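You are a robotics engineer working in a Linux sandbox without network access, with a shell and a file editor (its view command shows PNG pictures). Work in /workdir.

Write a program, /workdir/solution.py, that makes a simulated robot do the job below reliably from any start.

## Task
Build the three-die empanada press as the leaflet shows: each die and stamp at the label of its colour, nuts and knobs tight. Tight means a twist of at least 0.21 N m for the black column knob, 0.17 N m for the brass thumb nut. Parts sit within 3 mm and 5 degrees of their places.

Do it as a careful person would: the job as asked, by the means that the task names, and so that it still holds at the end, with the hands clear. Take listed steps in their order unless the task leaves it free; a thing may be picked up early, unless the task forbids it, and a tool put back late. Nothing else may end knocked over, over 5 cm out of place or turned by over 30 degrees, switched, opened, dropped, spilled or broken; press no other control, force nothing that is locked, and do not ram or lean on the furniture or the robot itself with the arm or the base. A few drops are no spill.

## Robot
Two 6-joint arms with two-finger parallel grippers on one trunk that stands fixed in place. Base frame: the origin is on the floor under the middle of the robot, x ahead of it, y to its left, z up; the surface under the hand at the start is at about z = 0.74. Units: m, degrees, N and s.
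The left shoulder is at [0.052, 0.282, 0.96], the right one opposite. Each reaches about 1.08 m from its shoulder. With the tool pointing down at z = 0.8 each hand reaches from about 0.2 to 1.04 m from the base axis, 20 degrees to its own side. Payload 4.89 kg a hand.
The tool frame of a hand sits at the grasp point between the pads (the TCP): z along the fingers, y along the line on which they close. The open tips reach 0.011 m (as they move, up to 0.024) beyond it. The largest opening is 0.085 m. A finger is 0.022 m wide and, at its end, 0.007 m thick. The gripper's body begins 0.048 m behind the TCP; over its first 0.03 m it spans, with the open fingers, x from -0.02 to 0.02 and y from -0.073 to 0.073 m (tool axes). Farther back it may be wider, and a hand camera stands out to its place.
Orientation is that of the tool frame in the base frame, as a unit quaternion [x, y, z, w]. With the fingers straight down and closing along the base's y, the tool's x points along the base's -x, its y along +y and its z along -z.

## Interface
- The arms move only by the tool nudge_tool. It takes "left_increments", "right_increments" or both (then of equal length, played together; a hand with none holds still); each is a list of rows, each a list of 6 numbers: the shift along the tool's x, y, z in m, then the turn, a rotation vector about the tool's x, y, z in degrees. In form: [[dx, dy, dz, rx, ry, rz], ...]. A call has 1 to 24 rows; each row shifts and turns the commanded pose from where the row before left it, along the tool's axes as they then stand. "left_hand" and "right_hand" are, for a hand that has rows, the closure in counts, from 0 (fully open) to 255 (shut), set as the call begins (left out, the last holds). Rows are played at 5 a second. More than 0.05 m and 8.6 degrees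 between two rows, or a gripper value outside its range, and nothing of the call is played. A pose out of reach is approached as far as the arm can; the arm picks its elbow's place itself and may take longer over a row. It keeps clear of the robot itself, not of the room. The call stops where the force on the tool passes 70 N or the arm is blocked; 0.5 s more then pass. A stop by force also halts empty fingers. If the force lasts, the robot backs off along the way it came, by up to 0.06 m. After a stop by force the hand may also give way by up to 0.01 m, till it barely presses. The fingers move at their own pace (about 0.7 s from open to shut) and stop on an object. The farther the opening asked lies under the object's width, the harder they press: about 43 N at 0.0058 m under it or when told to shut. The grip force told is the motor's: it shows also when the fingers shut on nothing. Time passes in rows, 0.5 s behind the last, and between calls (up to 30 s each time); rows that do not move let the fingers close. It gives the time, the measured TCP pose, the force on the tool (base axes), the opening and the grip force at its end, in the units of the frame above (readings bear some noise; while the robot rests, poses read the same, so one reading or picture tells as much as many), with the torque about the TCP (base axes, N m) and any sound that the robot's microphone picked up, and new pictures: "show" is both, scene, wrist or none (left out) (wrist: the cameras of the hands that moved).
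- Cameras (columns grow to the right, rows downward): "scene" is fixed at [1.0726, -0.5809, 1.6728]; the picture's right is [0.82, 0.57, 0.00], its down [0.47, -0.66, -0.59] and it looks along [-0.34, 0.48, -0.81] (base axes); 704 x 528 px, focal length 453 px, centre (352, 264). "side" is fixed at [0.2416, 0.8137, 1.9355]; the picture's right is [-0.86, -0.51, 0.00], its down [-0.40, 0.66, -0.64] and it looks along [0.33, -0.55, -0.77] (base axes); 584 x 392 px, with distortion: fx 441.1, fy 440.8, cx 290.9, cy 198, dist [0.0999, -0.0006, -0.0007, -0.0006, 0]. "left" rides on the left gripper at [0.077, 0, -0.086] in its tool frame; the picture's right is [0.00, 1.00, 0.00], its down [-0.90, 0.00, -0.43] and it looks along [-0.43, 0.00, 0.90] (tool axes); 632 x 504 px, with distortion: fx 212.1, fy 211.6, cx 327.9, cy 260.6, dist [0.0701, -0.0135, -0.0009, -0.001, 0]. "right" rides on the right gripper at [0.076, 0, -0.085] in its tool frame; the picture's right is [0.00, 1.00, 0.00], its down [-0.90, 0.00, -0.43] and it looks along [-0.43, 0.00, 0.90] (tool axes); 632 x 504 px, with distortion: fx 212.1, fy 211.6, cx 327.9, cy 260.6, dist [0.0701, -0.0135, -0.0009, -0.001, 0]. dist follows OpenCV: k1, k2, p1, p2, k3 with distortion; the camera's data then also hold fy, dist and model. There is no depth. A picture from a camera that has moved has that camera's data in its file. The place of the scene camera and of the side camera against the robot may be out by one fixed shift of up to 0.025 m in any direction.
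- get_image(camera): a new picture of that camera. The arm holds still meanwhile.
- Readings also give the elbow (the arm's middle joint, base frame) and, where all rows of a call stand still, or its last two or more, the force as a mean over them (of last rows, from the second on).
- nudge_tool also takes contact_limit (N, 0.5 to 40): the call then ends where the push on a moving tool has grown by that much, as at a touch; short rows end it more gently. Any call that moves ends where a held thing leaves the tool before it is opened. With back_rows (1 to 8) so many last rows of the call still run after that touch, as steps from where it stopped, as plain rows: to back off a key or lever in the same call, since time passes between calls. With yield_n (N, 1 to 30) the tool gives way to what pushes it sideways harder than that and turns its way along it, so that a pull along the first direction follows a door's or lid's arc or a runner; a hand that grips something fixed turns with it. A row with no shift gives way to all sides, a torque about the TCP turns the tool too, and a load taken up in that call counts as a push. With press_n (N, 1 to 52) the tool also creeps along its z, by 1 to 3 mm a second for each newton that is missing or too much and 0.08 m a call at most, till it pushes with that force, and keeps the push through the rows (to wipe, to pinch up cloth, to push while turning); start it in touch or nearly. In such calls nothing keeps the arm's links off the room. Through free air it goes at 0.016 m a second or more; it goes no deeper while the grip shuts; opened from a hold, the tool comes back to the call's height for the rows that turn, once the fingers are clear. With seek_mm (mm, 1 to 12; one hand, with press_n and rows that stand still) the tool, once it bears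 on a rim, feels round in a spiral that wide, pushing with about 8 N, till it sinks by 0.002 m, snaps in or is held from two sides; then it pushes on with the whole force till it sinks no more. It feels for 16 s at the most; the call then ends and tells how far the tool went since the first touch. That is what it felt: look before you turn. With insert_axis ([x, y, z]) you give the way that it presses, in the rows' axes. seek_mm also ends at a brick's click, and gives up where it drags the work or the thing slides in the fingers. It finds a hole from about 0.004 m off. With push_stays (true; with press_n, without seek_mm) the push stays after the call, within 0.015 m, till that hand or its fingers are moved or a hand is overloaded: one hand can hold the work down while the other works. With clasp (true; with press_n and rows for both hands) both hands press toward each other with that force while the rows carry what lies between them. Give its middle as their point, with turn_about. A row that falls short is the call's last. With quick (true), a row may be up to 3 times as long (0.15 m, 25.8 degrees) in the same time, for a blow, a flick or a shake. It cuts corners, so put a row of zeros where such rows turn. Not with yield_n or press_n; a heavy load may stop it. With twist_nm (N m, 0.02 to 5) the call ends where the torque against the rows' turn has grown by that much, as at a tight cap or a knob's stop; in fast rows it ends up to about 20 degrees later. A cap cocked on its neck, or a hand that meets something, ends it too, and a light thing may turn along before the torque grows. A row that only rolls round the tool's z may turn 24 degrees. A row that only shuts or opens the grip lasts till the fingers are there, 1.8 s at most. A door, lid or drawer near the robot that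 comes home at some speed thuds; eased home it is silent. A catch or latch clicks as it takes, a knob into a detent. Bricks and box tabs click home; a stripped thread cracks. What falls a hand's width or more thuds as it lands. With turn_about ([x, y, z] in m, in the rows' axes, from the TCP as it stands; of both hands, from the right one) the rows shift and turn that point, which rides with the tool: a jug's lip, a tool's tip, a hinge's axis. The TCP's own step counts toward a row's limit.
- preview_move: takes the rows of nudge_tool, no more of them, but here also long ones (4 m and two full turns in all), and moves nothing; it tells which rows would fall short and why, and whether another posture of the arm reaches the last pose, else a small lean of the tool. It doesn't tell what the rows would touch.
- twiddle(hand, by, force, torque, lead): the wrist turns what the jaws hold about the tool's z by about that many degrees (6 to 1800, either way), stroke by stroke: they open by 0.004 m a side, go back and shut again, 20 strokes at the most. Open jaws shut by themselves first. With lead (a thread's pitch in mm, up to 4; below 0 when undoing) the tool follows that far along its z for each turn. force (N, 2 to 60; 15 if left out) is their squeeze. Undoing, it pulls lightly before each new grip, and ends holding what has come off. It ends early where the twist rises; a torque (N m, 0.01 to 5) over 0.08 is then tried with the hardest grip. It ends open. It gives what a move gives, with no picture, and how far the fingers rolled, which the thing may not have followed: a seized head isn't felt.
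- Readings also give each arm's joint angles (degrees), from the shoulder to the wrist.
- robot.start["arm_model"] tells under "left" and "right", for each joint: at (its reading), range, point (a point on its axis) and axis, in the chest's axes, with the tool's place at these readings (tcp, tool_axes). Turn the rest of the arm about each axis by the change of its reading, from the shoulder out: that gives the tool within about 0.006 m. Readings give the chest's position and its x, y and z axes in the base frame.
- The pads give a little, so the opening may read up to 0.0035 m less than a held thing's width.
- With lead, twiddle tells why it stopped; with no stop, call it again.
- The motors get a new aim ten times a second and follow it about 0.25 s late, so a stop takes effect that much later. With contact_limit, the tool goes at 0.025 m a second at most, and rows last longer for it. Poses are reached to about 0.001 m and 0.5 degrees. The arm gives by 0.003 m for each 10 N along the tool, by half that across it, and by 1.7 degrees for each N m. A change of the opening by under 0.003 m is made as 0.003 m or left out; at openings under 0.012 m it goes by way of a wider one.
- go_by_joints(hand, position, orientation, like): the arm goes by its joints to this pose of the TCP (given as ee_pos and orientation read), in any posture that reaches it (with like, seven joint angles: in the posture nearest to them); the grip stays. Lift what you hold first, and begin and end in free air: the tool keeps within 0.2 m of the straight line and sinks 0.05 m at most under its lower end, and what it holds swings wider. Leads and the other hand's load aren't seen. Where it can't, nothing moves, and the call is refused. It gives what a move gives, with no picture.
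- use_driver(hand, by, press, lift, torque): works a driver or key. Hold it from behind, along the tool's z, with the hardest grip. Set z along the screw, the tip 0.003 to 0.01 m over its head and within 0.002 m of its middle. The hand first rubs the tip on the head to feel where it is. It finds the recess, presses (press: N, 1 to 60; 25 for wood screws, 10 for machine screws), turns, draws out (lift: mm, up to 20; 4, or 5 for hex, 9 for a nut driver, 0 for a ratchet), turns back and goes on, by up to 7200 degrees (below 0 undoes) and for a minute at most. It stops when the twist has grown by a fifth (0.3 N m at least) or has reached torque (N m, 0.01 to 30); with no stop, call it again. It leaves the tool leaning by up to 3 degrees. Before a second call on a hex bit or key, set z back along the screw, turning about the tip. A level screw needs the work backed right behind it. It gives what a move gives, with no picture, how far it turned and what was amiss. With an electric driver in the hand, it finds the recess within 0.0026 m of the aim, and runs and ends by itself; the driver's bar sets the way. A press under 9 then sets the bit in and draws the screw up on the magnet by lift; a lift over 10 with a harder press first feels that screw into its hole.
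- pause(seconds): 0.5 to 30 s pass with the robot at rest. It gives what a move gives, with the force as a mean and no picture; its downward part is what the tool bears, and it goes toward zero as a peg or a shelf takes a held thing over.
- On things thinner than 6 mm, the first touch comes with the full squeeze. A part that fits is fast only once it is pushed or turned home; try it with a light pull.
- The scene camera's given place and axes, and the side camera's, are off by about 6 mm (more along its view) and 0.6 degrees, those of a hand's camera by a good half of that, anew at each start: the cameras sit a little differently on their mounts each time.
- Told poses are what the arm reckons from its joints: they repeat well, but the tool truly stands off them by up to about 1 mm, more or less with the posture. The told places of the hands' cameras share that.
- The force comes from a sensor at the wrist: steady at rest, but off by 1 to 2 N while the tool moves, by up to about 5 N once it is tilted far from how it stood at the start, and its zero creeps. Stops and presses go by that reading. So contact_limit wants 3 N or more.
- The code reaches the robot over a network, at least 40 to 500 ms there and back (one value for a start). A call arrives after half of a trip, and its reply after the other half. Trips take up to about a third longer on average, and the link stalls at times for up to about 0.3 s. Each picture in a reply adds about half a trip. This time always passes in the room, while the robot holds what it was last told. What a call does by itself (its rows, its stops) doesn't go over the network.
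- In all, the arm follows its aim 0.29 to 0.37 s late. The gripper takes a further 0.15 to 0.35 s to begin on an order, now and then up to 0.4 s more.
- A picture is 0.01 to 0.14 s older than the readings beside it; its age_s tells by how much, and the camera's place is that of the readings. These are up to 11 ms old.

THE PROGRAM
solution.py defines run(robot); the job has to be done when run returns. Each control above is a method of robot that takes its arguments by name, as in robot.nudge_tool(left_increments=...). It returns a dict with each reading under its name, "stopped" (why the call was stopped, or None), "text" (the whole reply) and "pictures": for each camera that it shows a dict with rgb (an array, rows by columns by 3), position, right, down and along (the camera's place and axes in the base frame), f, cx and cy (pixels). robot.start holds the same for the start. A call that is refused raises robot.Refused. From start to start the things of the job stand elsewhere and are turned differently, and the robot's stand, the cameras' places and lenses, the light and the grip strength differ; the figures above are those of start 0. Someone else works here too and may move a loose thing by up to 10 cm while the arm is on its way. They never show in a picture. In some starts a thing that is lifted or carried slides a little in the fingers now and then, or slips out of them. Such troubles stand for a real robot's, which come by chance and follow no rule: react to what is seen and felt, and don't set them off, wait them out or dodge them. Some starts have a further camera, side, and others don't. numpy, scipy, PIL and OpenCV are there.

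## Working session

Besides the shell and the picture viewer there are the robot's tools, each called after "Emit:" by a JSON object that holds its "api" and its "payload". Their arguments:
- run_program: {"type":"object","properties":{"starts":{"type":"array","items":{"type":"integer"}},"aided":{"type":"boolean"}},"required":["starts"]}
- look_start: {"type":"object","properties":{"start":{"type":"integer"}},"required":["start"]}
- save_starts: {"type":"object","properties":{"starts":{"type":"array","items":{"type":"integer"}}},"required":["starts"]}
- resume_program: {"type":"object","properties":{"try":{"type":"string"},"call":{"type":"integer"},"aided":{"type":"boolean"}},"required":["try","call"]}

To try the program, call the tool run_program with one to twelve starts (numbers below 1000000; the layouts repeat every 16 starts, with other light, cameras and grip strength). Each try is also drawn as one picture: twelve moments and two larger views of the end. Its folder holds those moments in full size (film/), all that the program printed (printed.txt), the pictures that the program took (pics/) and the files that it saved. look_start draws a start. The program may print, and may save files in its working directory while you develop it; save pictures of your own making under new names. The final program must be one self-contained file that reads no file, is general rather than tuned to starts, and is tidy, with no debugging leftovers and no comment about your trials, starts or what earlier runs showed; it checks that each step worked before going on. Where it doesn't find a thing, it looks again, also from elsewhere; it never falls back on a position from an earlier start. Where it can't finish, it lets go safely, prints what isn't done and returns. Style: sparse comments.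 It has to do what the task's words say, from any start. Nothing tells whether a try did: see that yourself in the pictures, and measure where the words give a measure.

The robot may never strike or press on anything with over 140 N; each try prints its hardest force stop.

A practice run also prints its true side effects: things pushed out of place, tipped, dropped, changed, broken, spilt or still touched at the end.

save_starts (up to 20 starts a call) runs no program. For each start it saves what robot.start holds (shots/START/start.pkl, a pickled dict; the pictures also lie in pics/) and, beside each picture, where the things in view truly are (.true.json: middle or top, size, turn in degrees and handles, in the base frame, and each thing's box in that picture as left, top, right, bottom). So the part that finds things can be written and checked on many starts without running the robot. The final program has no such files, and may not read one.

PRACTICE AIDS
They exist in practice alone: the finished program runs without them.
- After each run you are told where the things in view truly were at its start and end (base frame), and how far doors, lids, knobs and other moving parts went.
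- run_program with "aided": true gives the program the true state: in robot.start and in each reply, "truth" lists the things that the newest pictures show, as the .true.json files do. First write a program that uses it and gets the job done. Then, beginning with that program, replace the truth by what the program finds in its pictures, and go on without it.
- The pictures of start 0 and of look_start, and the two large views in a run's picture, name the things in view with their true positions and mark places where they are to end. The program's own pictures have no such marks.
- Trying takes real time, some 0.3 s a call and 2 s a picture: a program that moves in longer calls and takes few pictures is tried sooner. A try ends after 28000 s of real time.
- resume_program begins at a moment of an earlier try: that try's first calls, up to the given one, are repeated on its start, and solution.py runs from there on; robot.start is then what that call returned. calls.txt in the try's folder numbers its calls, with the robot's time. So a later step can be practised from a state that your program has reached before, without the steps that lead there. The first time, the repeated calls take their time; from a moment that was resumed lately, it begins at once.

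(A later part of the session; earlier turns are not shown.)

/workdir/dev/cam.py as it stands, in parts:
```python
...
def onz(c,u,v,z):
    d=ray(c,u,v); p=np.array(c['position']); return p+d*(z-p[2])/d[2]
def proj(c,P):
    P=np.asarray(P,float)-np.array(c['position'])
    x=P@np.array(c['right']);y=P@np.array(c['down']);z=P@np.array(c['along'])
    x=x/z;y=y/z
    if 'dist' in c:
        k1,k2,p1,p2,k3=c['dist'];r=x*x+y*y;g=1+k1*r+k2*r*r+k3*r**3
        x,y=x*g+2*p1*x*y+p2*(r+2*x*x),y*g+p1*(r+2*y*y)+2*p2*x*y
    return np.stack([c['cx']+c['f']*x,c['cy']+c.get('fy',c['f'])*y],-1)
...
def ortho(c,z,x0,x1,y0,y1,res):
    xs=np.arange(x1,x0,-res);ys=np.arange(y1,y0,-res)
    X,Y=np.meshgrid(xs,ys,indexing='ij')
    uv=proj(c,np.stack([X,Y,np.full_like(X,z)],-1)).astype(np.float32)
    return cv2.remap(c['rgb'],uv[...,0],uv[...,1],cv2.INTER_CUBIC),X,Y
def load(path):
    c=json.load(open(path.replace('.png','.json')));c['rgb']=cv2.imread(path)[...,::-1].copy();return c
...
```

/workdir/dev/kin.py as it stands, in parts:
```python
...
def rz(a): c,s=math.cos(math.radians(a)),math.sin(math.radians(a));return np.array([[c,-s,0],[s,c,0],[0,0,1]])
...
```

Emit:
{"api": "run_program", "payload": {"starts": [0]}}

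```text
start 0: the program ran to its end; ended at 201 s after 82 calls; force stops 0; side effects: none; picture: runs/005_start0/film.png
truly, at the start (base frame, m): red empanada die middle [0.641, 0.282, 0.75], turned 66.0 degrees; ejector pad middle [0.69, 0.385, 0.746], turned -113.0 degrees; red flavour stamp middle [0.678, -0.203, 0.757], turned -96.0 degrees; yellow empanada die middle [0.819, 0.201, 0.75], turned -90.0 degrees; ejector pad middle [0.664, 0.489, 0.746], turned -178.0 degrees; yellow flavour stamp middle [0.661, -0.132, 0.757], turned -109.0 degrees; green empanada die middle [0.866, 0.427, 0.75], turned -62.0 degrees; ejector pad middle [0.829, 0.059, 0.746], turned -105.0 degrees; green flavour stamp middle [0.684, -0.329, 0.757], turned -7.0 degrees; crimping platen middle [0.733, 0.043, 0.763], turned -92.0 degrees; blue clamp bar middle [0.908, 0.304, 0.745], turned -9.0 degrees; return spring middle [0.791, 0.45, 0.767], turned 59.0 degrees; stop collar middle [0.879, -0.502, 0.744], turned 31.0 degrees; return spring middle [0.648, 0.539, 0.767], turned -130.0 degrees; stop collar middle [0.65, -0.412, 0.744], turned -113.0 degrees; black column knob middle [0.873, -0.345, 0.751], turned 14.0 degrees
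truly, at the end (base frame, m): red empanada die middle [0.641, 0.282, 0.75], turned 66.0 degrees; ejector pad middle [0.69, 0.385, 0.746], turned -113.0 degrees; red flavour stamp middle [0.678, -0.203, 0.757], turned -96.0 degrees; yellow empanada die middle [0.819, 0.201, 0.75], turned -90.0 degrees; ejector pad middle [0.664, 0.489, 0.746], turned -178.0 degrees; yellow flavour stamp middle [0.661, -0.132, 0.757], turned -109.0 degrees; green empanada die middle [0.866, 0.427, 0.75], turned -62.0 degrees; ejector pad middle [0.829, 0.059, 0.746], turned -105.0 degrees; green flavour stamp middle [0.684, -0.329, 0.757], turned -7.0 degrees; crimping platen middle [0.733, 0.043, 0.763], turned -92.0 degrees; blue clamp bar middle [0.908, 0.304, 0.745], turned -9.0 degrees; return spring middle [0.791, 0.45, 0.767], turned 59.0 degrees; stop collar middle [0.879, -0.502, 0.744], turned 31.0 degrees; return spring middle [0.648, 0.539, 0.767], turned -130.0 degrees; stop collar middle [0.65, -0.412, 0.744], turned -113.0 degrees; black column knob middle [0.873, -0.345, 0.751], turned 14.0 degrees
16] F [-0.12, -0.15, -0.66] M [0.0, -0.01, -0.02] w 0.0851 0.1 stop None []
 t 151.8 p [0.8795 0.0504 0.9   ] err [-0.5  0.4  0. ] rot [ 0.18  0.31 -0.06] F [0.32, 1.24, 0.41] M [-0.14, 0.01, -0.11] w 0.0851 0.0 stop None []
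 t 155.2 p [0.8803 0.0296 0.8597] err [ 0.3 -0.4 -0.3] rot [ 0.   -0.16  0.  ] F [-0.04, 1.82, 0.59] M [-0.24, 0.08, -0.28] w 0.0851 0.1 stop None []
 t 157.7 p [0.8601 0.1704 0.8501] err [0.1 0.4 0.1] rot [-0.2   0.1  -0.11] F [-0.68, 1.99, 0.57] M [-0.23, 0.01, -0.33] w 0.0851 0.0 stop None []
 t 161.7 p [ 0.8607 -0.11    0.85  ] err [0.7 0.  0. ] rot [0.18 0.1  0.37] F [0.07, 2.16, 0.28] M [-0.24, 0.03, -0.37] w 0.0851 0.1 stop None []
 t 164.8 p [9.001e-01 5.000e-04 9.197e-01] err [ 0.1  0.5 -0.3] rot [-0.36 -0.12 -0.26] F [-0.93, 0.2, -0.36] M [-0.15, -0.17, -0.04] w 0.0847 0.0 stop None []
 t 168.4 p [0.9003 0.1299 0.9204] err [ 0.3 -0.1  0.4] rot [0.02 0.1  0.24] F [-0.95, -0.14, -0.35] M [0.05, -0.1, 0.01] w 0.0851 0.1 stop None []
 t 173.9 p [0.7196 0.0399 0.8591] err [-0.4 -0.1 -0.9] rot [ 0.27 -0.16 -0.24] F [-0.6, 2.46, 0.76] M [-0.24, 0.03, -0.39] w 0.0847 0.2 stop None []
 t 176.3 p [0.7195 0.1002 0.8601] err [-0.5  0.2  0.1] rot [ 0.02 -0.03  0.26] F [-0.15, 1.33, 0.0] M [-0.18, 0.04, -0.19] w 0.0851 0.0 stop None []
 t 179.1 p [ 0.72   -0.0406  0.8604] err [ 0.  -0.6  0.4] rot [-0.15  0.33  0.06] F [0.15, 1.58, 0.39] M [-0.24, 0.01, -0.26] w 0.0851 0.0 stop None []
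 t 183.3 p [7.997e-01 2.000e-04 8.499e-01] err [-0.3  0.2 -0.1] rot [-0.   -0.46 -0.34] F [-0.55, -0.19, -0.54] M [-0.01, -0.02, 0.0] w 0.0851 0.1 stop None []
 t 185.4 p [0.8002 0.0805 0.8499] err [ 0.2  0.5 -0.1] rot [0.11 0.34 0.11] F [-0.27, 0.24, -0.46] M [0.04, -0.05, 0.0] w 0.0851 0.1 stop None []
real 184.33695936203003
 t 188.2 p [0.8804 0.3002 0.8403] err [0.4 0.2 0.3] rot [-0.23 -0.04 -0.04] F [-0.02, 0.73, 0.38] M [-0.09, 0.01, -0.03] w 0.0851 0.0 stop None []
 t 191.3 p [0.9294 0.2993 0.8397] err [-0.6 -0.7 -0.3] rot [ 0.23 -0.34  0.  ] F [-0.58, 0.15, -0.51] M [-0.05, -0.08, 0.0] w 0.0851 0.0 stop None []
 t 195.1 p [0.8008 0.1999 0.8313] err [ 0.8 -0.1  1.3] rot [-0.28  0.34  0.16] F [-0.32, 0.97, 0.36] M [-0.15, 0.08, -0.1] w 0.0851 0.1 stop None []
 t 198.1 p [0.7704 0.4508 0.8503] err [0.4 0.8 0.3] rot [-0.06  0.2  -0.41] F [-0.46, 1.69, 0.64] M [-0.23, -0.02, -0.25] w 0.0851 0.0 stop None []
 t 200.7 p [0.72   0.3798 0.83  ] err [ 0.  -0.2  0. ] rot [ 0.27 -0.6   0.31] F [-0.27, 1.15, -0.01] M [-0.18, 0.05, -0.13] w 0.0851 0.0 stop None []
```

```bash
cd /workdir/runs/005_start0; cat printed.txt | cut -c1-330 | head -42; ls pics/*.png | sed 's/pics.//' | tr '\n' ' '
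```

```text
 t 2.1 p [0.6491 0.1    1.0003] err [-0.9 -0.   0.3] rot [ 0.11  0.   -0.  ] F [-0.4, 0.3, -0.7] M [-0.06, -0.04, 0.0] w 0.0851 0.0 stop None []
side view t 6.7 p [ 0.5491 -0.0306  1.0296] err [-0.9 -0.6 -0.4] rot [ 0.18 -0.04 -0.  ] F [1.86, 0.75, 2.33] M [-0.18, 0.21, 0.39] w 0.0851 0.0 stop None []
 t 9.7 p [0.6494 0.1004 1.0001] err [0. 0. 0.] rot [0. 0. 0.] F [-0.05, 0.24, -0.57] M [-0.04, -0.02, -0.02] w 0.0428 0.0 stop None []
 t 13.5 p [0.6494 0.1004 1.0001] err [0. 0. 0.] rot [0. 0. 0.] F [-0.05, 0.24, -0.58] M [-0.05, 0.03, -0.01] w 0.0 34.6 stop None []
 t 22.1 p [0.6494 0.1003 1.0001] err [0. 0. 0.] rot [0. 0. 0.] F [-0.1, 0.07, -0.32] M [-0.06, -0.01, 0.01] w 0.0749 0.1 stop None []
 t 26.2 p [0.6494 0.1003 1.0001] err [0. 0. 0.] rot [0. 0. 0.] F [-0.12, 0.04, -0.33] M [-0.06, 0.01, 0.01] w 0.0547 0.1 stop None []
 t 29.6 p [0.6494 0.1003 1.0001] err [0. 0. 0.] rot [0. 0. 0.] F [-0.11, 0.04, -0.33] M [-0.03, -0.02, 0.01] w 0.0279 0.1 stop None []
 t 33.1 p [0.6494 0.1003 1.0001] err [0. 0. 0.] rot [0. 0. 0.] F [-0.09, -0.01, -0.33] M [-0.04, -0.04, 0.01] w 0.0148 0.0 stop None []
 t 36.6 p [0.6494 0.1003 1.0001] err [0. 0. 0.] rot [0. 0. 0.] F [-0.12, 0.02, -0.3] M [0.02, -0.04, 0.01] w 0.0 34.4 stop None []
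hover t 49.5 p [0.8822 0.559  0.7752] err [ 0.5 -0.1  0.2] rot [ 0.   -0.11 -0.23] F [-0.13, -0.08, -0.63] M [0.02, -0.08, 0.0] w 0.0 34.5 stop None []
touch t 51.9 p [0.8819 0.5587 0.7638] err [ 0.2 -0.4 23.8] rot [ 0.    0.11 -0.  ] F [-0.6, -0.5, 0.9] M [0.06, -0.06, -0.01] w 0.0 34.4 stop stopped in row 8 (left hand): the force on the tool changed by as much as was asked; the commanded pose now lies on the row's line, as far along as the tool got ["stopped in row 8 (left ha
rest t 53.5 p [0.8819 0.5588 0.7638] err [0.  0.1 0. ] rot [0. 0. 0.] F [-0.29, -0.26, 0.44] M [0.04, -0.03, -0.01] w 0.0 34.9 stop None []
press t 55.3 p [0.8819 0.5588 0.7638] err [0. 0. 2.] rot [0. 0. 0.] F [-1.16, -0.48, 3.87] M [0.07, 0.0, -0.01] w 0.0 34.5 stop None []
press t 57.2 p [0.8819 0.5587 0.7638] err [ 0.  -0.1  2. ] rot [-0.   -0.11  0.  ] F [-2.37, -0.78, 7.44] M [0.02, 0.02, -0.01] w 0.0 34.7 stop None []
up t 58.8 p [0.8818 0.5589 0.8594] err [-0.1  0.1 -4.4] rot [0. 0. 0.] F [-0.2, -0.5, -0.6] M [0.07, -0.02, -0.03] w 0.0 34.3 stop None []
hover t 62.9 p [0.8805 0.5607 0.7754] err [0.3 0.7 0.4] rot [ 0.   -0.11 -0.23] F [-0.01, 0.12, -0.37] M [0.02, -0.02, 0.0] w 0.0752 0.0 stop None []
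touch t 66.3 p [0.8808 0.5607 0.7545] err [ 0.6  0.7 14.5] rot [0. 0. 0.] F [-0.5, -0.2, 0.6] M [0.02, -0.06, -0.01] w 0.0752 0.2 stop stopped in row 13 (left hand): the force on the tool changed by as much as was asked; the commanded pose now lies on the row's line, as far along as the tool got ["stopped in row 13 (left hand): 
rest t 67.9 p [0.8808 0.5607 0.7545] err [0. 0. 0.] rot [0. 0. 0.] F [-0.25, -0.1, 0.22] M [0.0, -0.07, -0.02] w 0.0752 0.1 stop None []
press t 69.8 p [0.8808 0.5607 0.7545] err [0. 0. 2.] rot [0. 0. 0.] F [-1.05, -0.21, 3.47] M [-0.01, 0.06, -0.01] w 0.0752 0.6 stop None []
press t 71.5 p [0.8808 0.5607 0.7543] err [0.  0.  1.8] rot [0. 0. 0.] F [-2.19, -0.38, 7.07] M [-0.02, 0.01, -0.02] w 0.0756 1.7 stop None []
up t 73.1 p [0.8804 0.5607 0.8503] err [-0.4  0.  -4.2] rot [-0.   -0.11 -0.  ] F [-0.3, -0.2, -0.1] M [0.03, -0.04, -0.02] w 0.0752 0.0 stop None []
hover t 84.1 p [0.9508 0.5499 0.7747] err [ 0.2  0.1 -0.3] rot [0.13 0.28 0.13] F [0.16, 1.82, 0.5] M [-0.26, 0.12, -0.23] w 0.0752 0.0 stop None []
touch t 87.2 p [0.9508 0.5501 0.7581] err [ 0.2  0.3 18.1] rot [-0.04 -0.    0.11] F [0.4, 1.7, 1.5] M [-0.28, 0.09, -0.23] w 0.0752 0.7 stop stopped in row 11 (left hand): the force on the tool changed by as much as was asked; the commanded pose now lies on the row's line, as far along as the tool got ["stopped in row 11 (left 
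rest t 88.8 p [0.9508 0.5501 0.7582] err [0.  0.  0.1] rot [ 0.04  0.   -0.11] F [0.11, 1.76, 1.0] M [-0.28, 0.07, -0.25] w 0.0752 0.0 stop None []
press t 90.6 p [0.9508 0.5502 0.758 ] err [0.  0.1 1.8] rot [-0.1  -0.11 -0.05] F [-0.22, 2.02, 3.8] M [-0.39, 0.05, -0.28] w 0.0752 0.5 stop None []
press t 92.5 p [0.9507 0.5502 0.7579] err [-0.1  0.   1.9] rot [ 0.03 -0.36 -0.  ] F [-1.08, 1.49, 6.81] M [-0.3, 0.06, -0.26] w 0.0756 1.5 stop None []
up t 94.2 p [0.9505 0.55   0.8535] err [-0.3 -0.2 -4.5] rot [-0.03  0.36  0.  ] F [-0.1, 1.1, -0.1] M [-0.18, -0.01, -0.19] w 0.0752 0.1 stop None []
hover t 98.4 p [0.9502 0.5496 0.7747] err [ 0.2  0.  -0.3] rot [ 0.04 -0.09 -0.18] F [0.1, 1.56, 0.57] M [-0.2, 0.08, -0.2] w 0.0279 0.1 stop None []
touch t 101.0 p [0.9502 0.5499 0.7643] err [ 0.2  0.3 24.3] rot [0. 0. 0.] F [0.9, 1.9, 1.3] M [-0.27, 0.06, -0.23] w 0.0279 0.0 stop stopped in row 8 (left hand): the force on the tool changed by as much as was asked; the commanded pose now lies on the row's line, as far along as the tool got ["stopped in row 8 (left hand): the
rest t 102.6 p [0.9502 0.5499 0.7643] err [0. 0. 0.] rot [0. 0. 0.] F [0.19, 1.56, 1.09] M [-0.26, 0.1, -0.24] w 0.0279 0.0 stop None []
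press t 104.3 p [0.9502 0.5499 0.7643] err [0. 0. 2.] rot [ 0.01 -0.11 -0.  ] F [-0.4, 1.49, 4.01] M [-0.29, 0.07, -0.24] w 0.0279 0.5 stop None []
press t 106.2 p [0.9501 0.5499 0.7642] err [-0.1  0.   1.9] rot [ 0.02 -0.25  0.  ] F [-1.08, 1.39, 7.07] M [-0.25, 0.09, -0.18] w 0.0279 0.5 stop None []
up t 107.8 p [0.9508 0.5504 0.8604] err [ 0.6  0.5 -3.9] rot [-0.04  0.47  0.01] F [0.3, 1.7, 0.6] M [-0.25, 0.1, -0.23] w 0.0279 0.3 stop None []
real 107.3265700340271
 t 126.0 p [0.8789 0.0996 0.8799] err [-1.1 -0.4 -0.1] rot [0.03 0.16 0.08] F [0.18, 1.71, 0.58] M [-0.31, 0.06, -0.3] w 0.0851 0.1 stop None []
 t 127.9 p [0.8799 0.0305 0.8602] err [-0.1  0.5  0.2] rot [-0.38  0.08 -0.28] F [0.26, 1.15, 0.72] M [-0.25, 0.09, -0.26] w 0.0851 0.2 stop None []
 t 129.9 p [ 0.8797 -0.0403  0.8794] err [-0.3 -0.3 -0.6] rot [ 0.34 -0.03 -0.23] F [0.25, 1.58, 0.44] M [-0.26, 0.04, -0.27] w 0.0851 0.0 stop None []
 t 132.6 p [0.9194 0.1707 0.8998] err [-0.6  0.7 -0.2] rot [-0.23  0.08  0.23] F [0.12, 1.25, 0.06] M [-0.15, 0.03, -0.13] w 0.0851 0.1 stop None []
 t 135.1 p [0.8698 0.0292 0.9497] err [-0.2 -0.8 -0.3] rot [ 0.29 -0.02  0.21] F [-0.4, 0.84, 0.27] M [-0.2, 0.0, -0.16] w 0.0851 0.0 stop None []
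 t 138.5 p [0.9007 0.1198 0.92  ] err [ 0.7 -0.2  0. ] rot [-0.11  0.16 -0.04] F [0.15, 0.69, 0.03] M [-0.08, 0.06, -0.04] w 0.0851 0.0 stop None []
 t 148.5 p [0.8802 0.1196 0.9196] err [ 0.2 -0.4 -0.4] rot [-0.   -0.49 -0.16] F [-0.12, -0.15, -0.66] M [0.0, -0.01, -0.02] w 0.0851 0.1 stop None []
 t 151.8 p [0.8795 0.0504 0.9   ] err [-0.5  0.4  0. ] rot [ 0.18  0.31 -0.06] F [0.32, 1.24, 0.41] M [-0.14, 0.01, -0.11] w 0.0851 0.0 stop None []
000_left.png 000_right.png 000_scene.png 000_side.png 002_right.png 005_right.png 006_left.png 009_right.png 010_left.png 013_right.png 015_right.png 016_left.png 019_right.png 020_left.png 022_right.png 023_left.png 026_right.png 027_left.png 029_right.png 030_left.png 077_left.png 078_left.png 079_left.png 081_left.png 082_left.png 083_left.png 086_left.png 088_left.png 089_left.png 090_left.png 092_left.png 093_left.png 094_left.png 096_left.png 097_left.png 098_left.png 100_left.png 101_left.png 102_left.png 103_left.png 105_left.png 106_left.png 107_left.png 
```

```bash
cd /workdir/dev; python3 -c "
from cam import *
P='/workdir/runs/005_start0/pics/'
out=[]
def plane(c,o,a,b,ra,rb,res=0.0004):
    A,B=np.meshgrid(np.arange(*ra,res),np.arange(*rb,res))
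    Pp=o+A[...,None]*a+B[...,None]*b
    uv=proj(c,Pp).astype(np.float32)
    im=cv2.remap(c['rgb'],uv[...,0],uv[...,1],cv2.INTER_CUBIC)
    im=(255*(im/255.)**0.6).astype(np.uint8)
    for g in np.arange(-0.2,0.2,0.02):
        u=int((g-ra[0])/res);v=int((g-rb[0])/res)
        col=(255,0,0) if abs(g)<1e-6 else (0,255,255)
        if 0<=u<im.shape[1]: im[::3,u]=col
        if 0<=v<im.shape[0]: im[v,::3]=col
    return im
o=np.array([0.6494,0.1003,1.0001])
for n in ('002','013','026'):
    out.append(plane(load(P+n+'_right.png'),o,np.array([1.,0,0]),np.array([0,0,-1.]),(-0.12,0.1),(-0.18,0.04)))
top=np.hstack(out)
bot=np.hstack([cv2.resize(load(P+n+'_left.png')['rgb'],(550,440),interpolation=cv2.INTER_AREA) for n in ('016','023','030')])
cv2.imwrite('/workdir/pics/a.png',np.vstack([top[:,:1650],bot])[...,::-1])
"
```

```text
(no output)
```

View /workdir/pics/a.png

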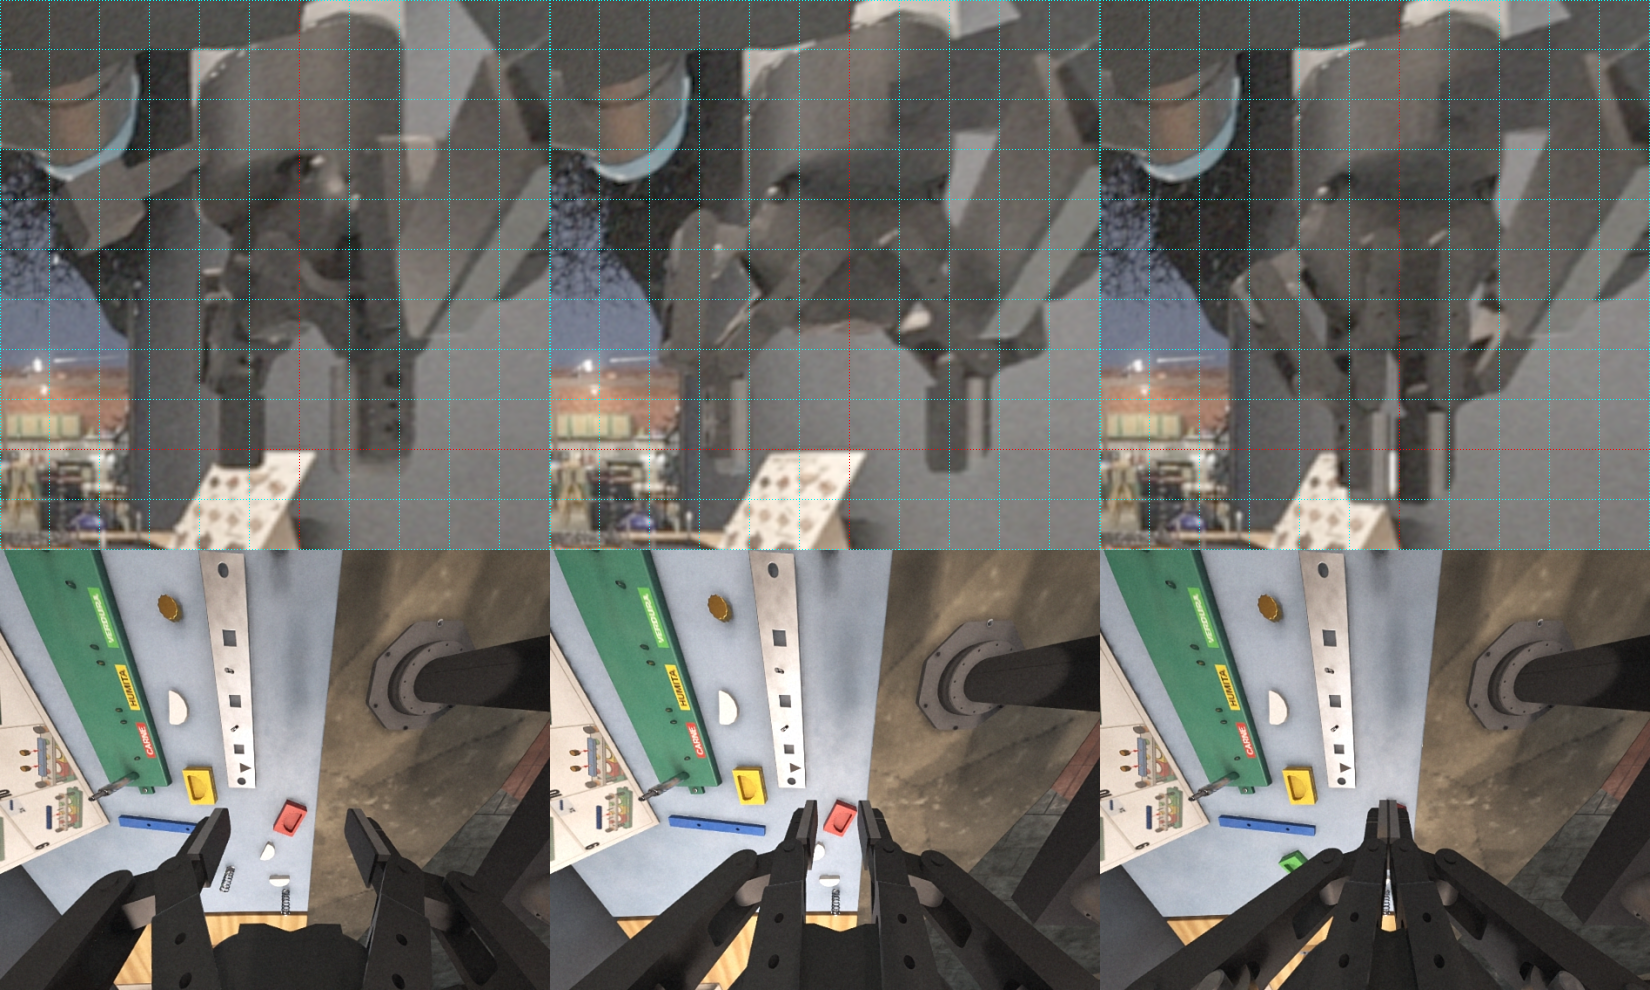

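```bash
cd /workdir/dev; cat > ba0.py <<'E'
from cam import *
from scipy.optimize import least_squares
from scipy.spatial.transform import Rotation as Rot
import glob,itertools
P='/workdir/runs/005_start0/pics/'
names=[77,78,79,81,82,83,86,88,89,90,92,93,94,96,97,98,100,101]
V=[load(P+f'{n:03d}_left.png') for n in names]
# match on orthophotos of the base top
sift=cv2.SIFT_create(contrastThreshold=0.02)
F=[]
for c in V:
    im,X,Y=ortho(c,0.756,0.865,0.94,-0.1,0.17,0.0004)
    k,d=sift.detectAndCompute(cv2.cvtColor(im,cv2.COLOR_RGB2GRAY),None)
    xy=np.array([[0.94-p.pt[1]*0.0004,0.17-p.pt[0]*0.0004] for p in k]).reshape(-1,2)
    F.append((xy,d,im))
cv2.imwrite('/workdir/pics/a.png',np.vstack([np.hstack([f[2] for f in F[i:i+3]]) for i in range(0,18,3)])[...,::-1])
E
python3 ba0.py
```

```text
(no output)
```

View /workdir/pics/a.png

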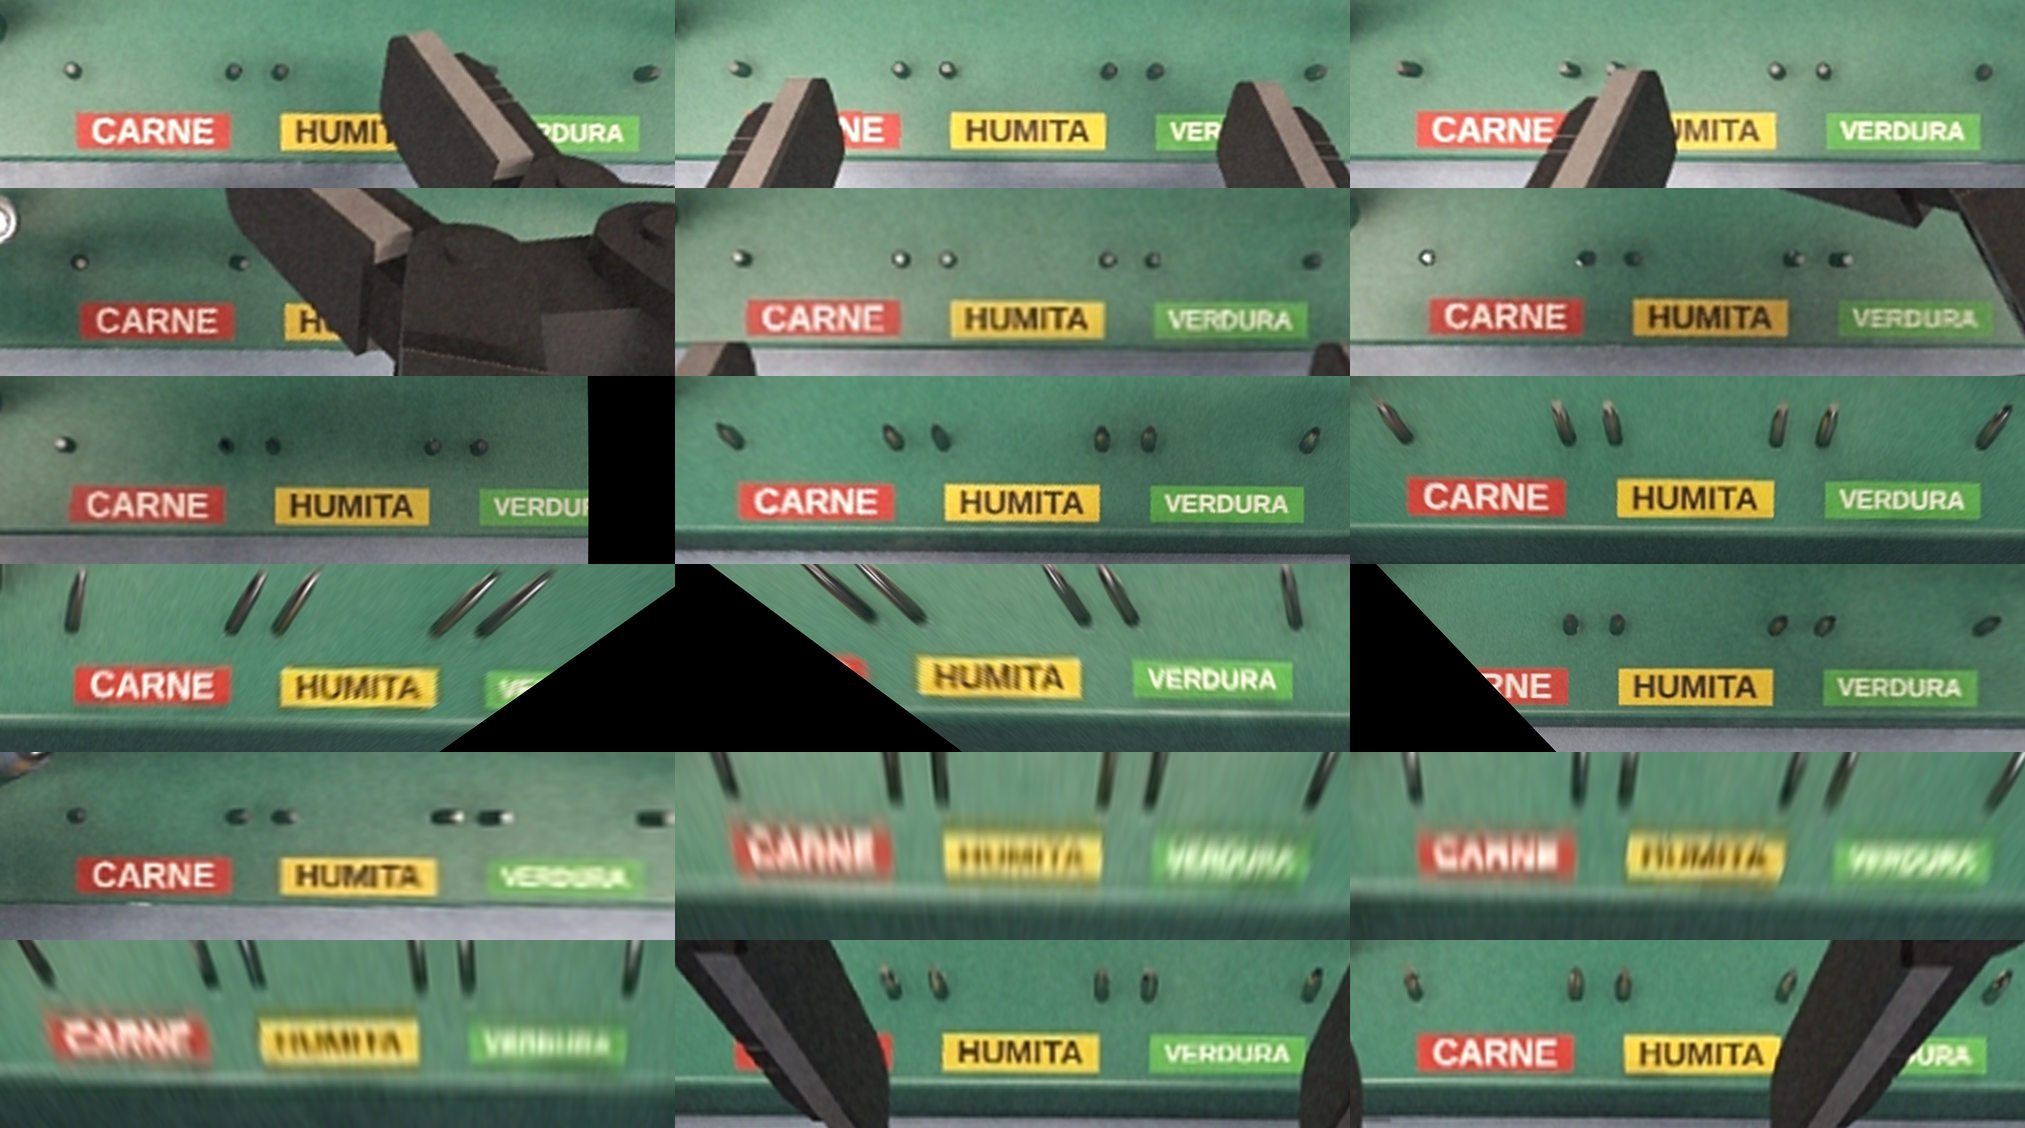

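```bash
cd /workdir/dev; cat > vis0.py <<'E'
import numpy as np, cv2, math, json
from scipy.spatial.transform import Rotation as Rot
def rotv(v): return cv2.Rodrigues(np.asarray(v,float))[0]
class View:
    def __init__(s,pic,cal=None):
        s.rgb=pic['rgb'];s.img=cv2.GaussianBlur(s.rgb.astype(np.float32),(0,0),0.6)
        s.C0=np.array(pic['position'],float)
        u,_,v=np.linalg.svd(np.array([pic['right'],pic['down'],pic['along']],float).T);s.A0=u@v
        s.K=(pic['f'],pic.get('fy',pic['f']),pic['cx'],pic['cy']);s.d=pic.get('dist',[0]*5)
        s.set(np.zeros(6) if cal is None else cal)
    def set(s,cal): s.C=s.C0+s.A0@cal[:3];s.A=s.A0@rotv(cal[3:6])
    def project(s,P):
        q=(P-s.C)@s.A;z=np.maximum(q[...,2],1e-3);x=np.clip(q[...,0]/z,-2,2);y=np.clip(q[...,1]/z,-2,2)
        k1,k2,p1,p2,k3=s.d;r=np.minimum(x*x+y*y,4.5);g=1+r*(k1+r*(k2+r*k3))
        return np.stack([s.K[2]+s.K[0]*(x*g+2*p1*x*y+p2*(r+2*x*x)),s.K[3]+s.K[1]*(y*g+p1*(r+2*y*y)+2*p2*x*y)],-1)
def sample(img,uv):
    uv=uv.astype(np.float32);return cv2.remap(img,uv[...,0],uv[...,1],cv2.INTER_LINEAR,borderMode=cv2.BORDER_REPLICATE)
def search(v,P,T,reach):
    uv=v.project(P);t=v.project(P+T*1e-4)-uv;t/=np.linalg.norm(t,axis=1,keepdims=True)+1e-12;n=t[:,::-1]*[1,-1]
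    o=np.arange(-reach-1.5,reach+1.6,0.5)
    prof=sum(sample(v.img,uv[:,None]+o[None,:,None]*n[:,None]+k*t[:,None]) for k in (-1,0,1))/3
    g=np.linalg.norm(prof[:,2:]-prof[:,:-2],axis=2);o=o[1:-1]
    pk=(g[:,1:-1]>=g[:,2:])&(g[:,1:-1]>g[:,:-2])
    sc=g[:,1:-1]*pk*np.exp(-0.5*(o[1:-1]/reach)**2*2)
    i=sc.argmax(1)+1;k=np.arange(len(P));a,b,c=g[k,i-1],g[k,i],g[k,i+1]
    d=o[i]+0.25*(a-c)/np.minimum(a-2*b+c,-1e-6)
    h,w=v.rgb.shape[:2]
    ok=(sc.max(1)>4)&(uv[:,0]>6)&(uv[:,0]<w-6)&(uv[:,1]>6)&(uv[:,1]<h-6)
    return uv+d[:,None]*n,n,ok,b
def line(a,b,n):
    a=np.array(a,float);b=np.array(b,float);f=np.linspace(0.08,0.92,n)[:,None]
    return a+(b-a)*f,np.tile((b-a)/np.linalg.norm(b-a),(n,1))
def rect(cx,cy,w,h,z,nw,nh):
    c=[(cx-w/2,cy-h/2,z),(cx+w/2,cy-h/2,z),(cx+w/2,cy+h/2,z),(cx-w/2,cy+h/2,z)]
    L=[line(c[i],c[(i+1)%4],(nw,nh)[i%2]) for i in range(4)]
    return np.vstack([l[0] for l in L]),np.vstack([l[1] for l in L])
def load(path):
    c=json.load(open(path.replace('.png','.json')));c['rgb']=cv2.imread(path)[...,::-1].copy();return c
def plane(v,o,a,b,ra,rb,res,grid=None):
    A,B=np.meshgrid(np.arange(*ra,res),np.arange(*rb,res))
    uv=v.project(np.array(o)+A[...,None]*np.array(a)+B[...,None]*np.array(b)).astype(np.float32)
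    im=cv2.remap(v.rgb,uv[...,0],uv[...,1],cv2.INTER_CUBIC)
    if grid:
      for g in np.arange(-0.3,0.3,grid):
        u=int(round((g-ra[0])/res));w=int(round((g-rb[0])/res))
        col=(255,0,0) if abs(g)<1e-6 else (0,255,255)
        if 0<=u<im.shape[1]: im[::4,u]=col
        if 0<=w<im.shape[0]: im[w,::4]=col
    return im
E
cat > ba1.py <<'E'
from vis0 import *
from kin import rz
from scipy.optimize import least_squares
P='/workdir/runs/005_start0/pics/'
names=[77,78,79,81,82,83,86,88,89,90,92,93,94,100,101]
V=[View(load(P+f'{n:03d}_left.png')) for n in names]
def model(x):
    bx,by,bz,yaw,pitch,w,h=x[6:13]
    L=[rect(k*pitch,-0.0,w,h,0,20,5) for k in (-1,0,1)]
    R=rz(yaw-90)
    return np.vstack([l[0] for l in L])@R.T+[bx,by,bz],np.vstack([l[1] for l in L])@R.T
x=np.array([0]*6+[0.888,0.03,0.756,0,0.082,0.062,0.014])
for reach in (7,7,5,3,2,2):
    Pm,T=model(x);obs=[]
    for v in V:
        v.set(x[:6]);q,n,ok,b=search(v,Pm,T,reach)
        dark=sample(cv2.erode(v.rgb.max(2),np.ones((5,5))),v.project(Pm)[None])[0]<70
        obs.append((q,n,ok&~dark&(b>15)))
    def res(x,split=False):
        Pm,_=model(x);o=[]
        for v,(q,n,ok) in zip(V,obs):
            v.set(x[:6]);o.append((((v.project(Pm)-q)*n).sum(1))[ok])
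        return o if split else np.concatenate(o)
    r=least_squares(res,x,loss='cauchy',f_scale=reach/8,x_scale=[1e-3]*9+[.1]+[1e-3]*3);x=r.x
    print(np.round(x[:3]*1000,2),np.round(np.degrees(x[3:6]),3),np.round(x[6:],5),np.median(abs(r.fun)))
print([ (len(o),round(float(np.median(abs(o))),2)) for o in res(x,True)])
np.save('cal0.npy',x)
E
python3 ba1.py
```

```text
[-1.22 -0.31  3.57] [ 0.164 -0.003 -0.253] [ 0.88838  0.03014  0.75792 -0.42106  0.08005  0.06013  0.01134] 0.8094720655501924
[-1.44 -0.4   3.85] [ 0.177  0.046 -0.296] [ 0.88855  0.03009  0.75808 -0.4711   0.07993  0.06013  0.01105] 0.657644259548901
[-1.48 -0.49  3.78] [ 0.159  0.06  -0.306] [ 0.88836  0.03009  0.75807 -0.35564  0.07996  0.0602   0.01129] 0.4163722338762289
[-1.61 -0.54  3.79] [ 0.155  0.097 -0.316] [ 0.88827  0.03006  0.75801 -0.15403  0.07997  0.06021  0.01147] 0.28270519989613335
[-1.58 -0.56  3.76] [ 0.149  0.093 -0.321] [ 0.88823  0.03006  0.758   -0.03934  0.07998  0.06021  0.01157] 0.23277474479871
[-1.6  -0.55  3.77] [ 0.153  0.099 -0.319] [ 0.88824  0.03006  0.75798 -0.00965  0.07997  0.06021  0.0116 ] 0.2148511017921449
[(104, 0.19), (86, 0.21), (120, 0.26), (63, 0.1), (149, 0.14), (111, 0.15), (117, 0.31), (142, 0.2), (139, 0.28), (111, 0.31), (100, 0.22), (107, 0.06), (140, 0.17), (102, 0.26), (115, 0.3)]
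```

```bash
cd /workdir/dev; python3 - <<'E'
s=open('vis0.py').read()
s=s.replace("def search(v,P,T,reach):","def search(v,P,T,reach,W=None):")
s=s.replace("    g=np.linalg.norm(prof[:,2:]-prof[:,:-2],axis=2);o=o[1:-1]","    g=prof[:,2:]-prof[:,:-2];g=np.linalg.norm(g,axis=2) if W is None else (g*W[:,None]).sum(2);o=o[1:-1]")
open('vis0.py','w').write(s)
s=open('ba1.py').read()
s=s.replace("search(v,Pm,T,reach)","search(v,Pm,T,reach,W)").replace("x=np.array([0]*6+[0.888,0.03,0.756,0,0.082,0.062,0.014])","x=np.array([0]*6+[0.888,0.03,0.758,0,0.08,0.06,0.014]);W=np.repeat([[1,-.5,0],[1,0,-.5],[0,1,-1]],50,axis=0)*1.0").replace("(b>15)","(b>8)")
open('ba1.py','w').write(s)
E
python3 ba1.py; cat > m1.py <<'E'
from vis0 import *
x=np.load('cal0.npy');P='/workdir/runs/005_start0/pics/'
G=lambda n,P=P:View(load(P+f'{n:03d}_left.png'),x[:6])
ex,ey,ez=np.eye(3)
a=plane(G(83),[0.92,0.03,0.758],-ey,-ex,(-0.19,0.19),(-0.06,0.06),0.0002,0.01)
b=plane(G(82),[0.92,0.03,0.758],-ey,-ex,(-0.19,0.19),(-0.06,0.06),0.0002,0.01)
cv2.imwrite('/workdir/pics/a.png',np.vstack([a,b])[...,::-1])
E
python3 m1.py
```

```text
[-1.57 -0.32  3.75] [ 0.203  0.096 -0.314] [0.88958 0.03006 0.75806 0.04895 0.07998 0.06024 0.0145 ] 0.15805492958183293
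[-1.59 -0.38  3.79] [ 0.19   0.099 -0.322] [0.88958 0.03005 0.75807 0.04999 0.07998 0.06026 0.01449] 0.14244463009660863
[-1.58 -0.4   3.78] [ 0.186  0.097 -0.321] [0.88958 0.03005 0.75807 0.0466  0.07998 0.06025 0.01449] 0.14920377303414525
[-1.56 -0.41  3.8 ] [ 0.181  0.09  -0.324] [0.8896  0.03005 0.75807 0.04272 0.07998 0.06025 0.01449] 0.14445036006774406
[-1.55 -0.42  3.8 ] [ 0.177  0.088 -0.325] [0.88961 0.03005 0.75806 0.03967 0.07998 0.06025 0.01448] 0.13992667116139182
[-1.55 -0.44  3.8 ] [ 0.173  0.088 -0.325] [0.88961 0.03005 0.75805 0.04359 0.07999 0.06026 0.01449] 0.14104950833970853
[(110, 0.2), (90, 0.2), (125, 0.14), (62, 0.11), (150, 0.24), (147, 0.1), (131, 0.17), (150, 0.12), (150, 0.14), (111, 0.14), (103, 0.14), (122, 0.14), (150, 0.13), (104, 0.17), (115, 0.13)]
```

View /workdir/pics/a.png

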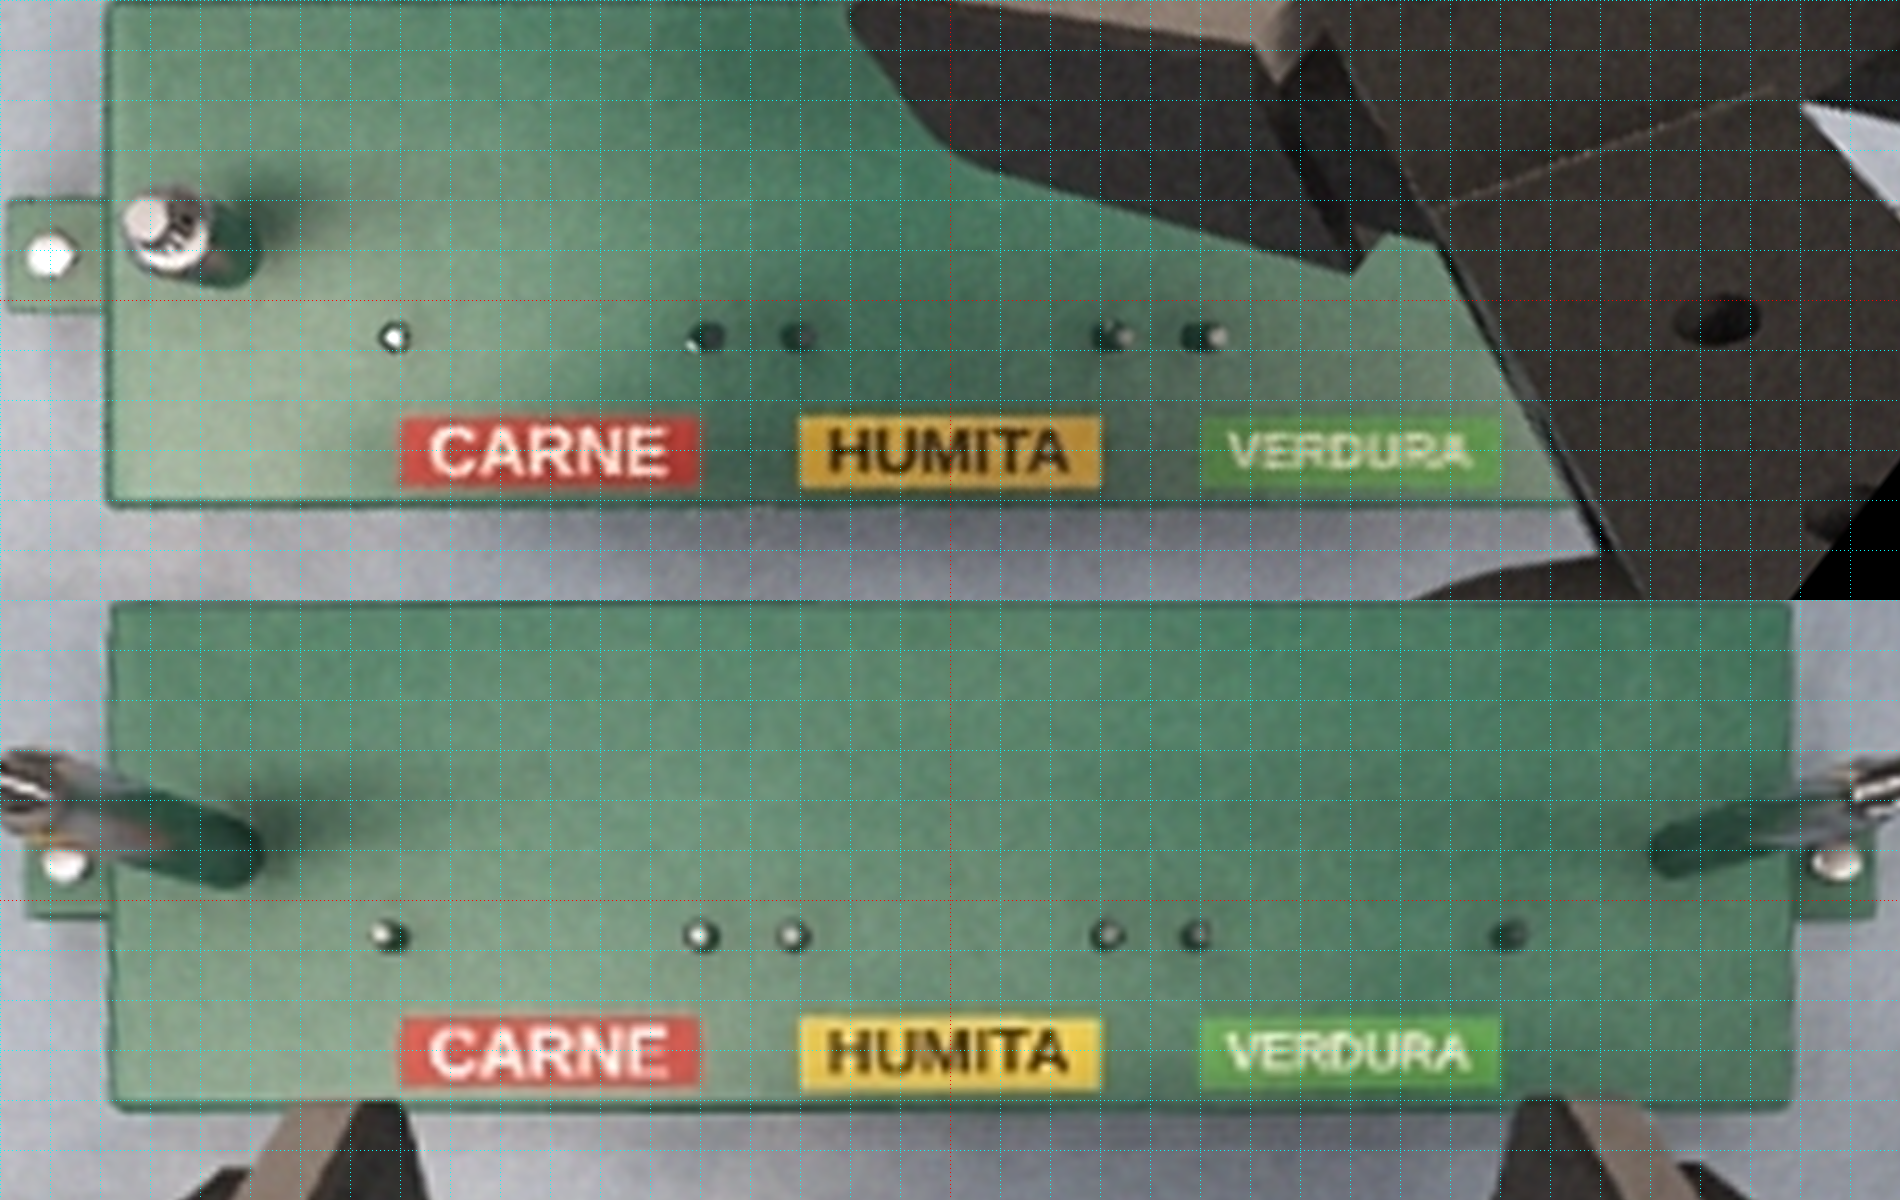

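```bash
cd /workdir/dev; cat > m1.py <<'E'
from vis0 import *
from kin import rz
x=np.load('cal0.npy');P='/workdir/runs/005_start0/pics/';P4='/workdir/runs/004_start0/pics/'
G=lambda n,P=P:View(load(P+f'{n:03d}_left.png'),x[:6])
ex,ey,ez=np.eye(3)
def facing(v,o,ra,rb,res=0.0001):
    d=np.array(o)-v.C;d[2]=0;d/=np.linalg.norm(d)
    return plane(v,o,np.cross(d,ez),-ez,ra,rb,res,0.01)
a=facing(G(90),[0.9296,0.174,0.758],(-0.02,0.02),(-0.1,0.005))
b=facing(G(92),[0.9296,-0.114,0.758],(-0.02,0.02),(-0.1,0.005))
c=facing(G(90),[0.9128,0.141,0.758],(-0.012,0.012),(-0.1,0.005))
d=facing(G(96),[0.7345,0.083,0.74],(-0.02,0.02),(-0.1,0.005))
e=facing(G(106),[0.791,0.45,0.74],(-0.02,0.02),(-0.1,0.005))
cv2.imwrite('/workdir/pics/a.png',np.hstack([a,b,c,d,e])[...,::-1])
R=rz(-92)
im=[plane(G(n,Q),[0.733,0.043,0.756],R[:,0],-R[:,1],(-0.17,0.17),(-0.035,0.035),0.00018,0.01) for n,Q in ((26,P4),(27,P4),(28,P4))]
R=rz(-9)
im+=[plane(G(n,Q),[0.908,0.304,0.75],R[:,0],-R[:,1],(-0.17,0.17),(-0.02,0.02),0.00018,0.01) for n,Q in ((103,P),)]
cv2.imwrite('/workdir/pics/b.png',np.vstack(im)[...,::-1])
E
python3 m1.py
```

```text
(no output)
```

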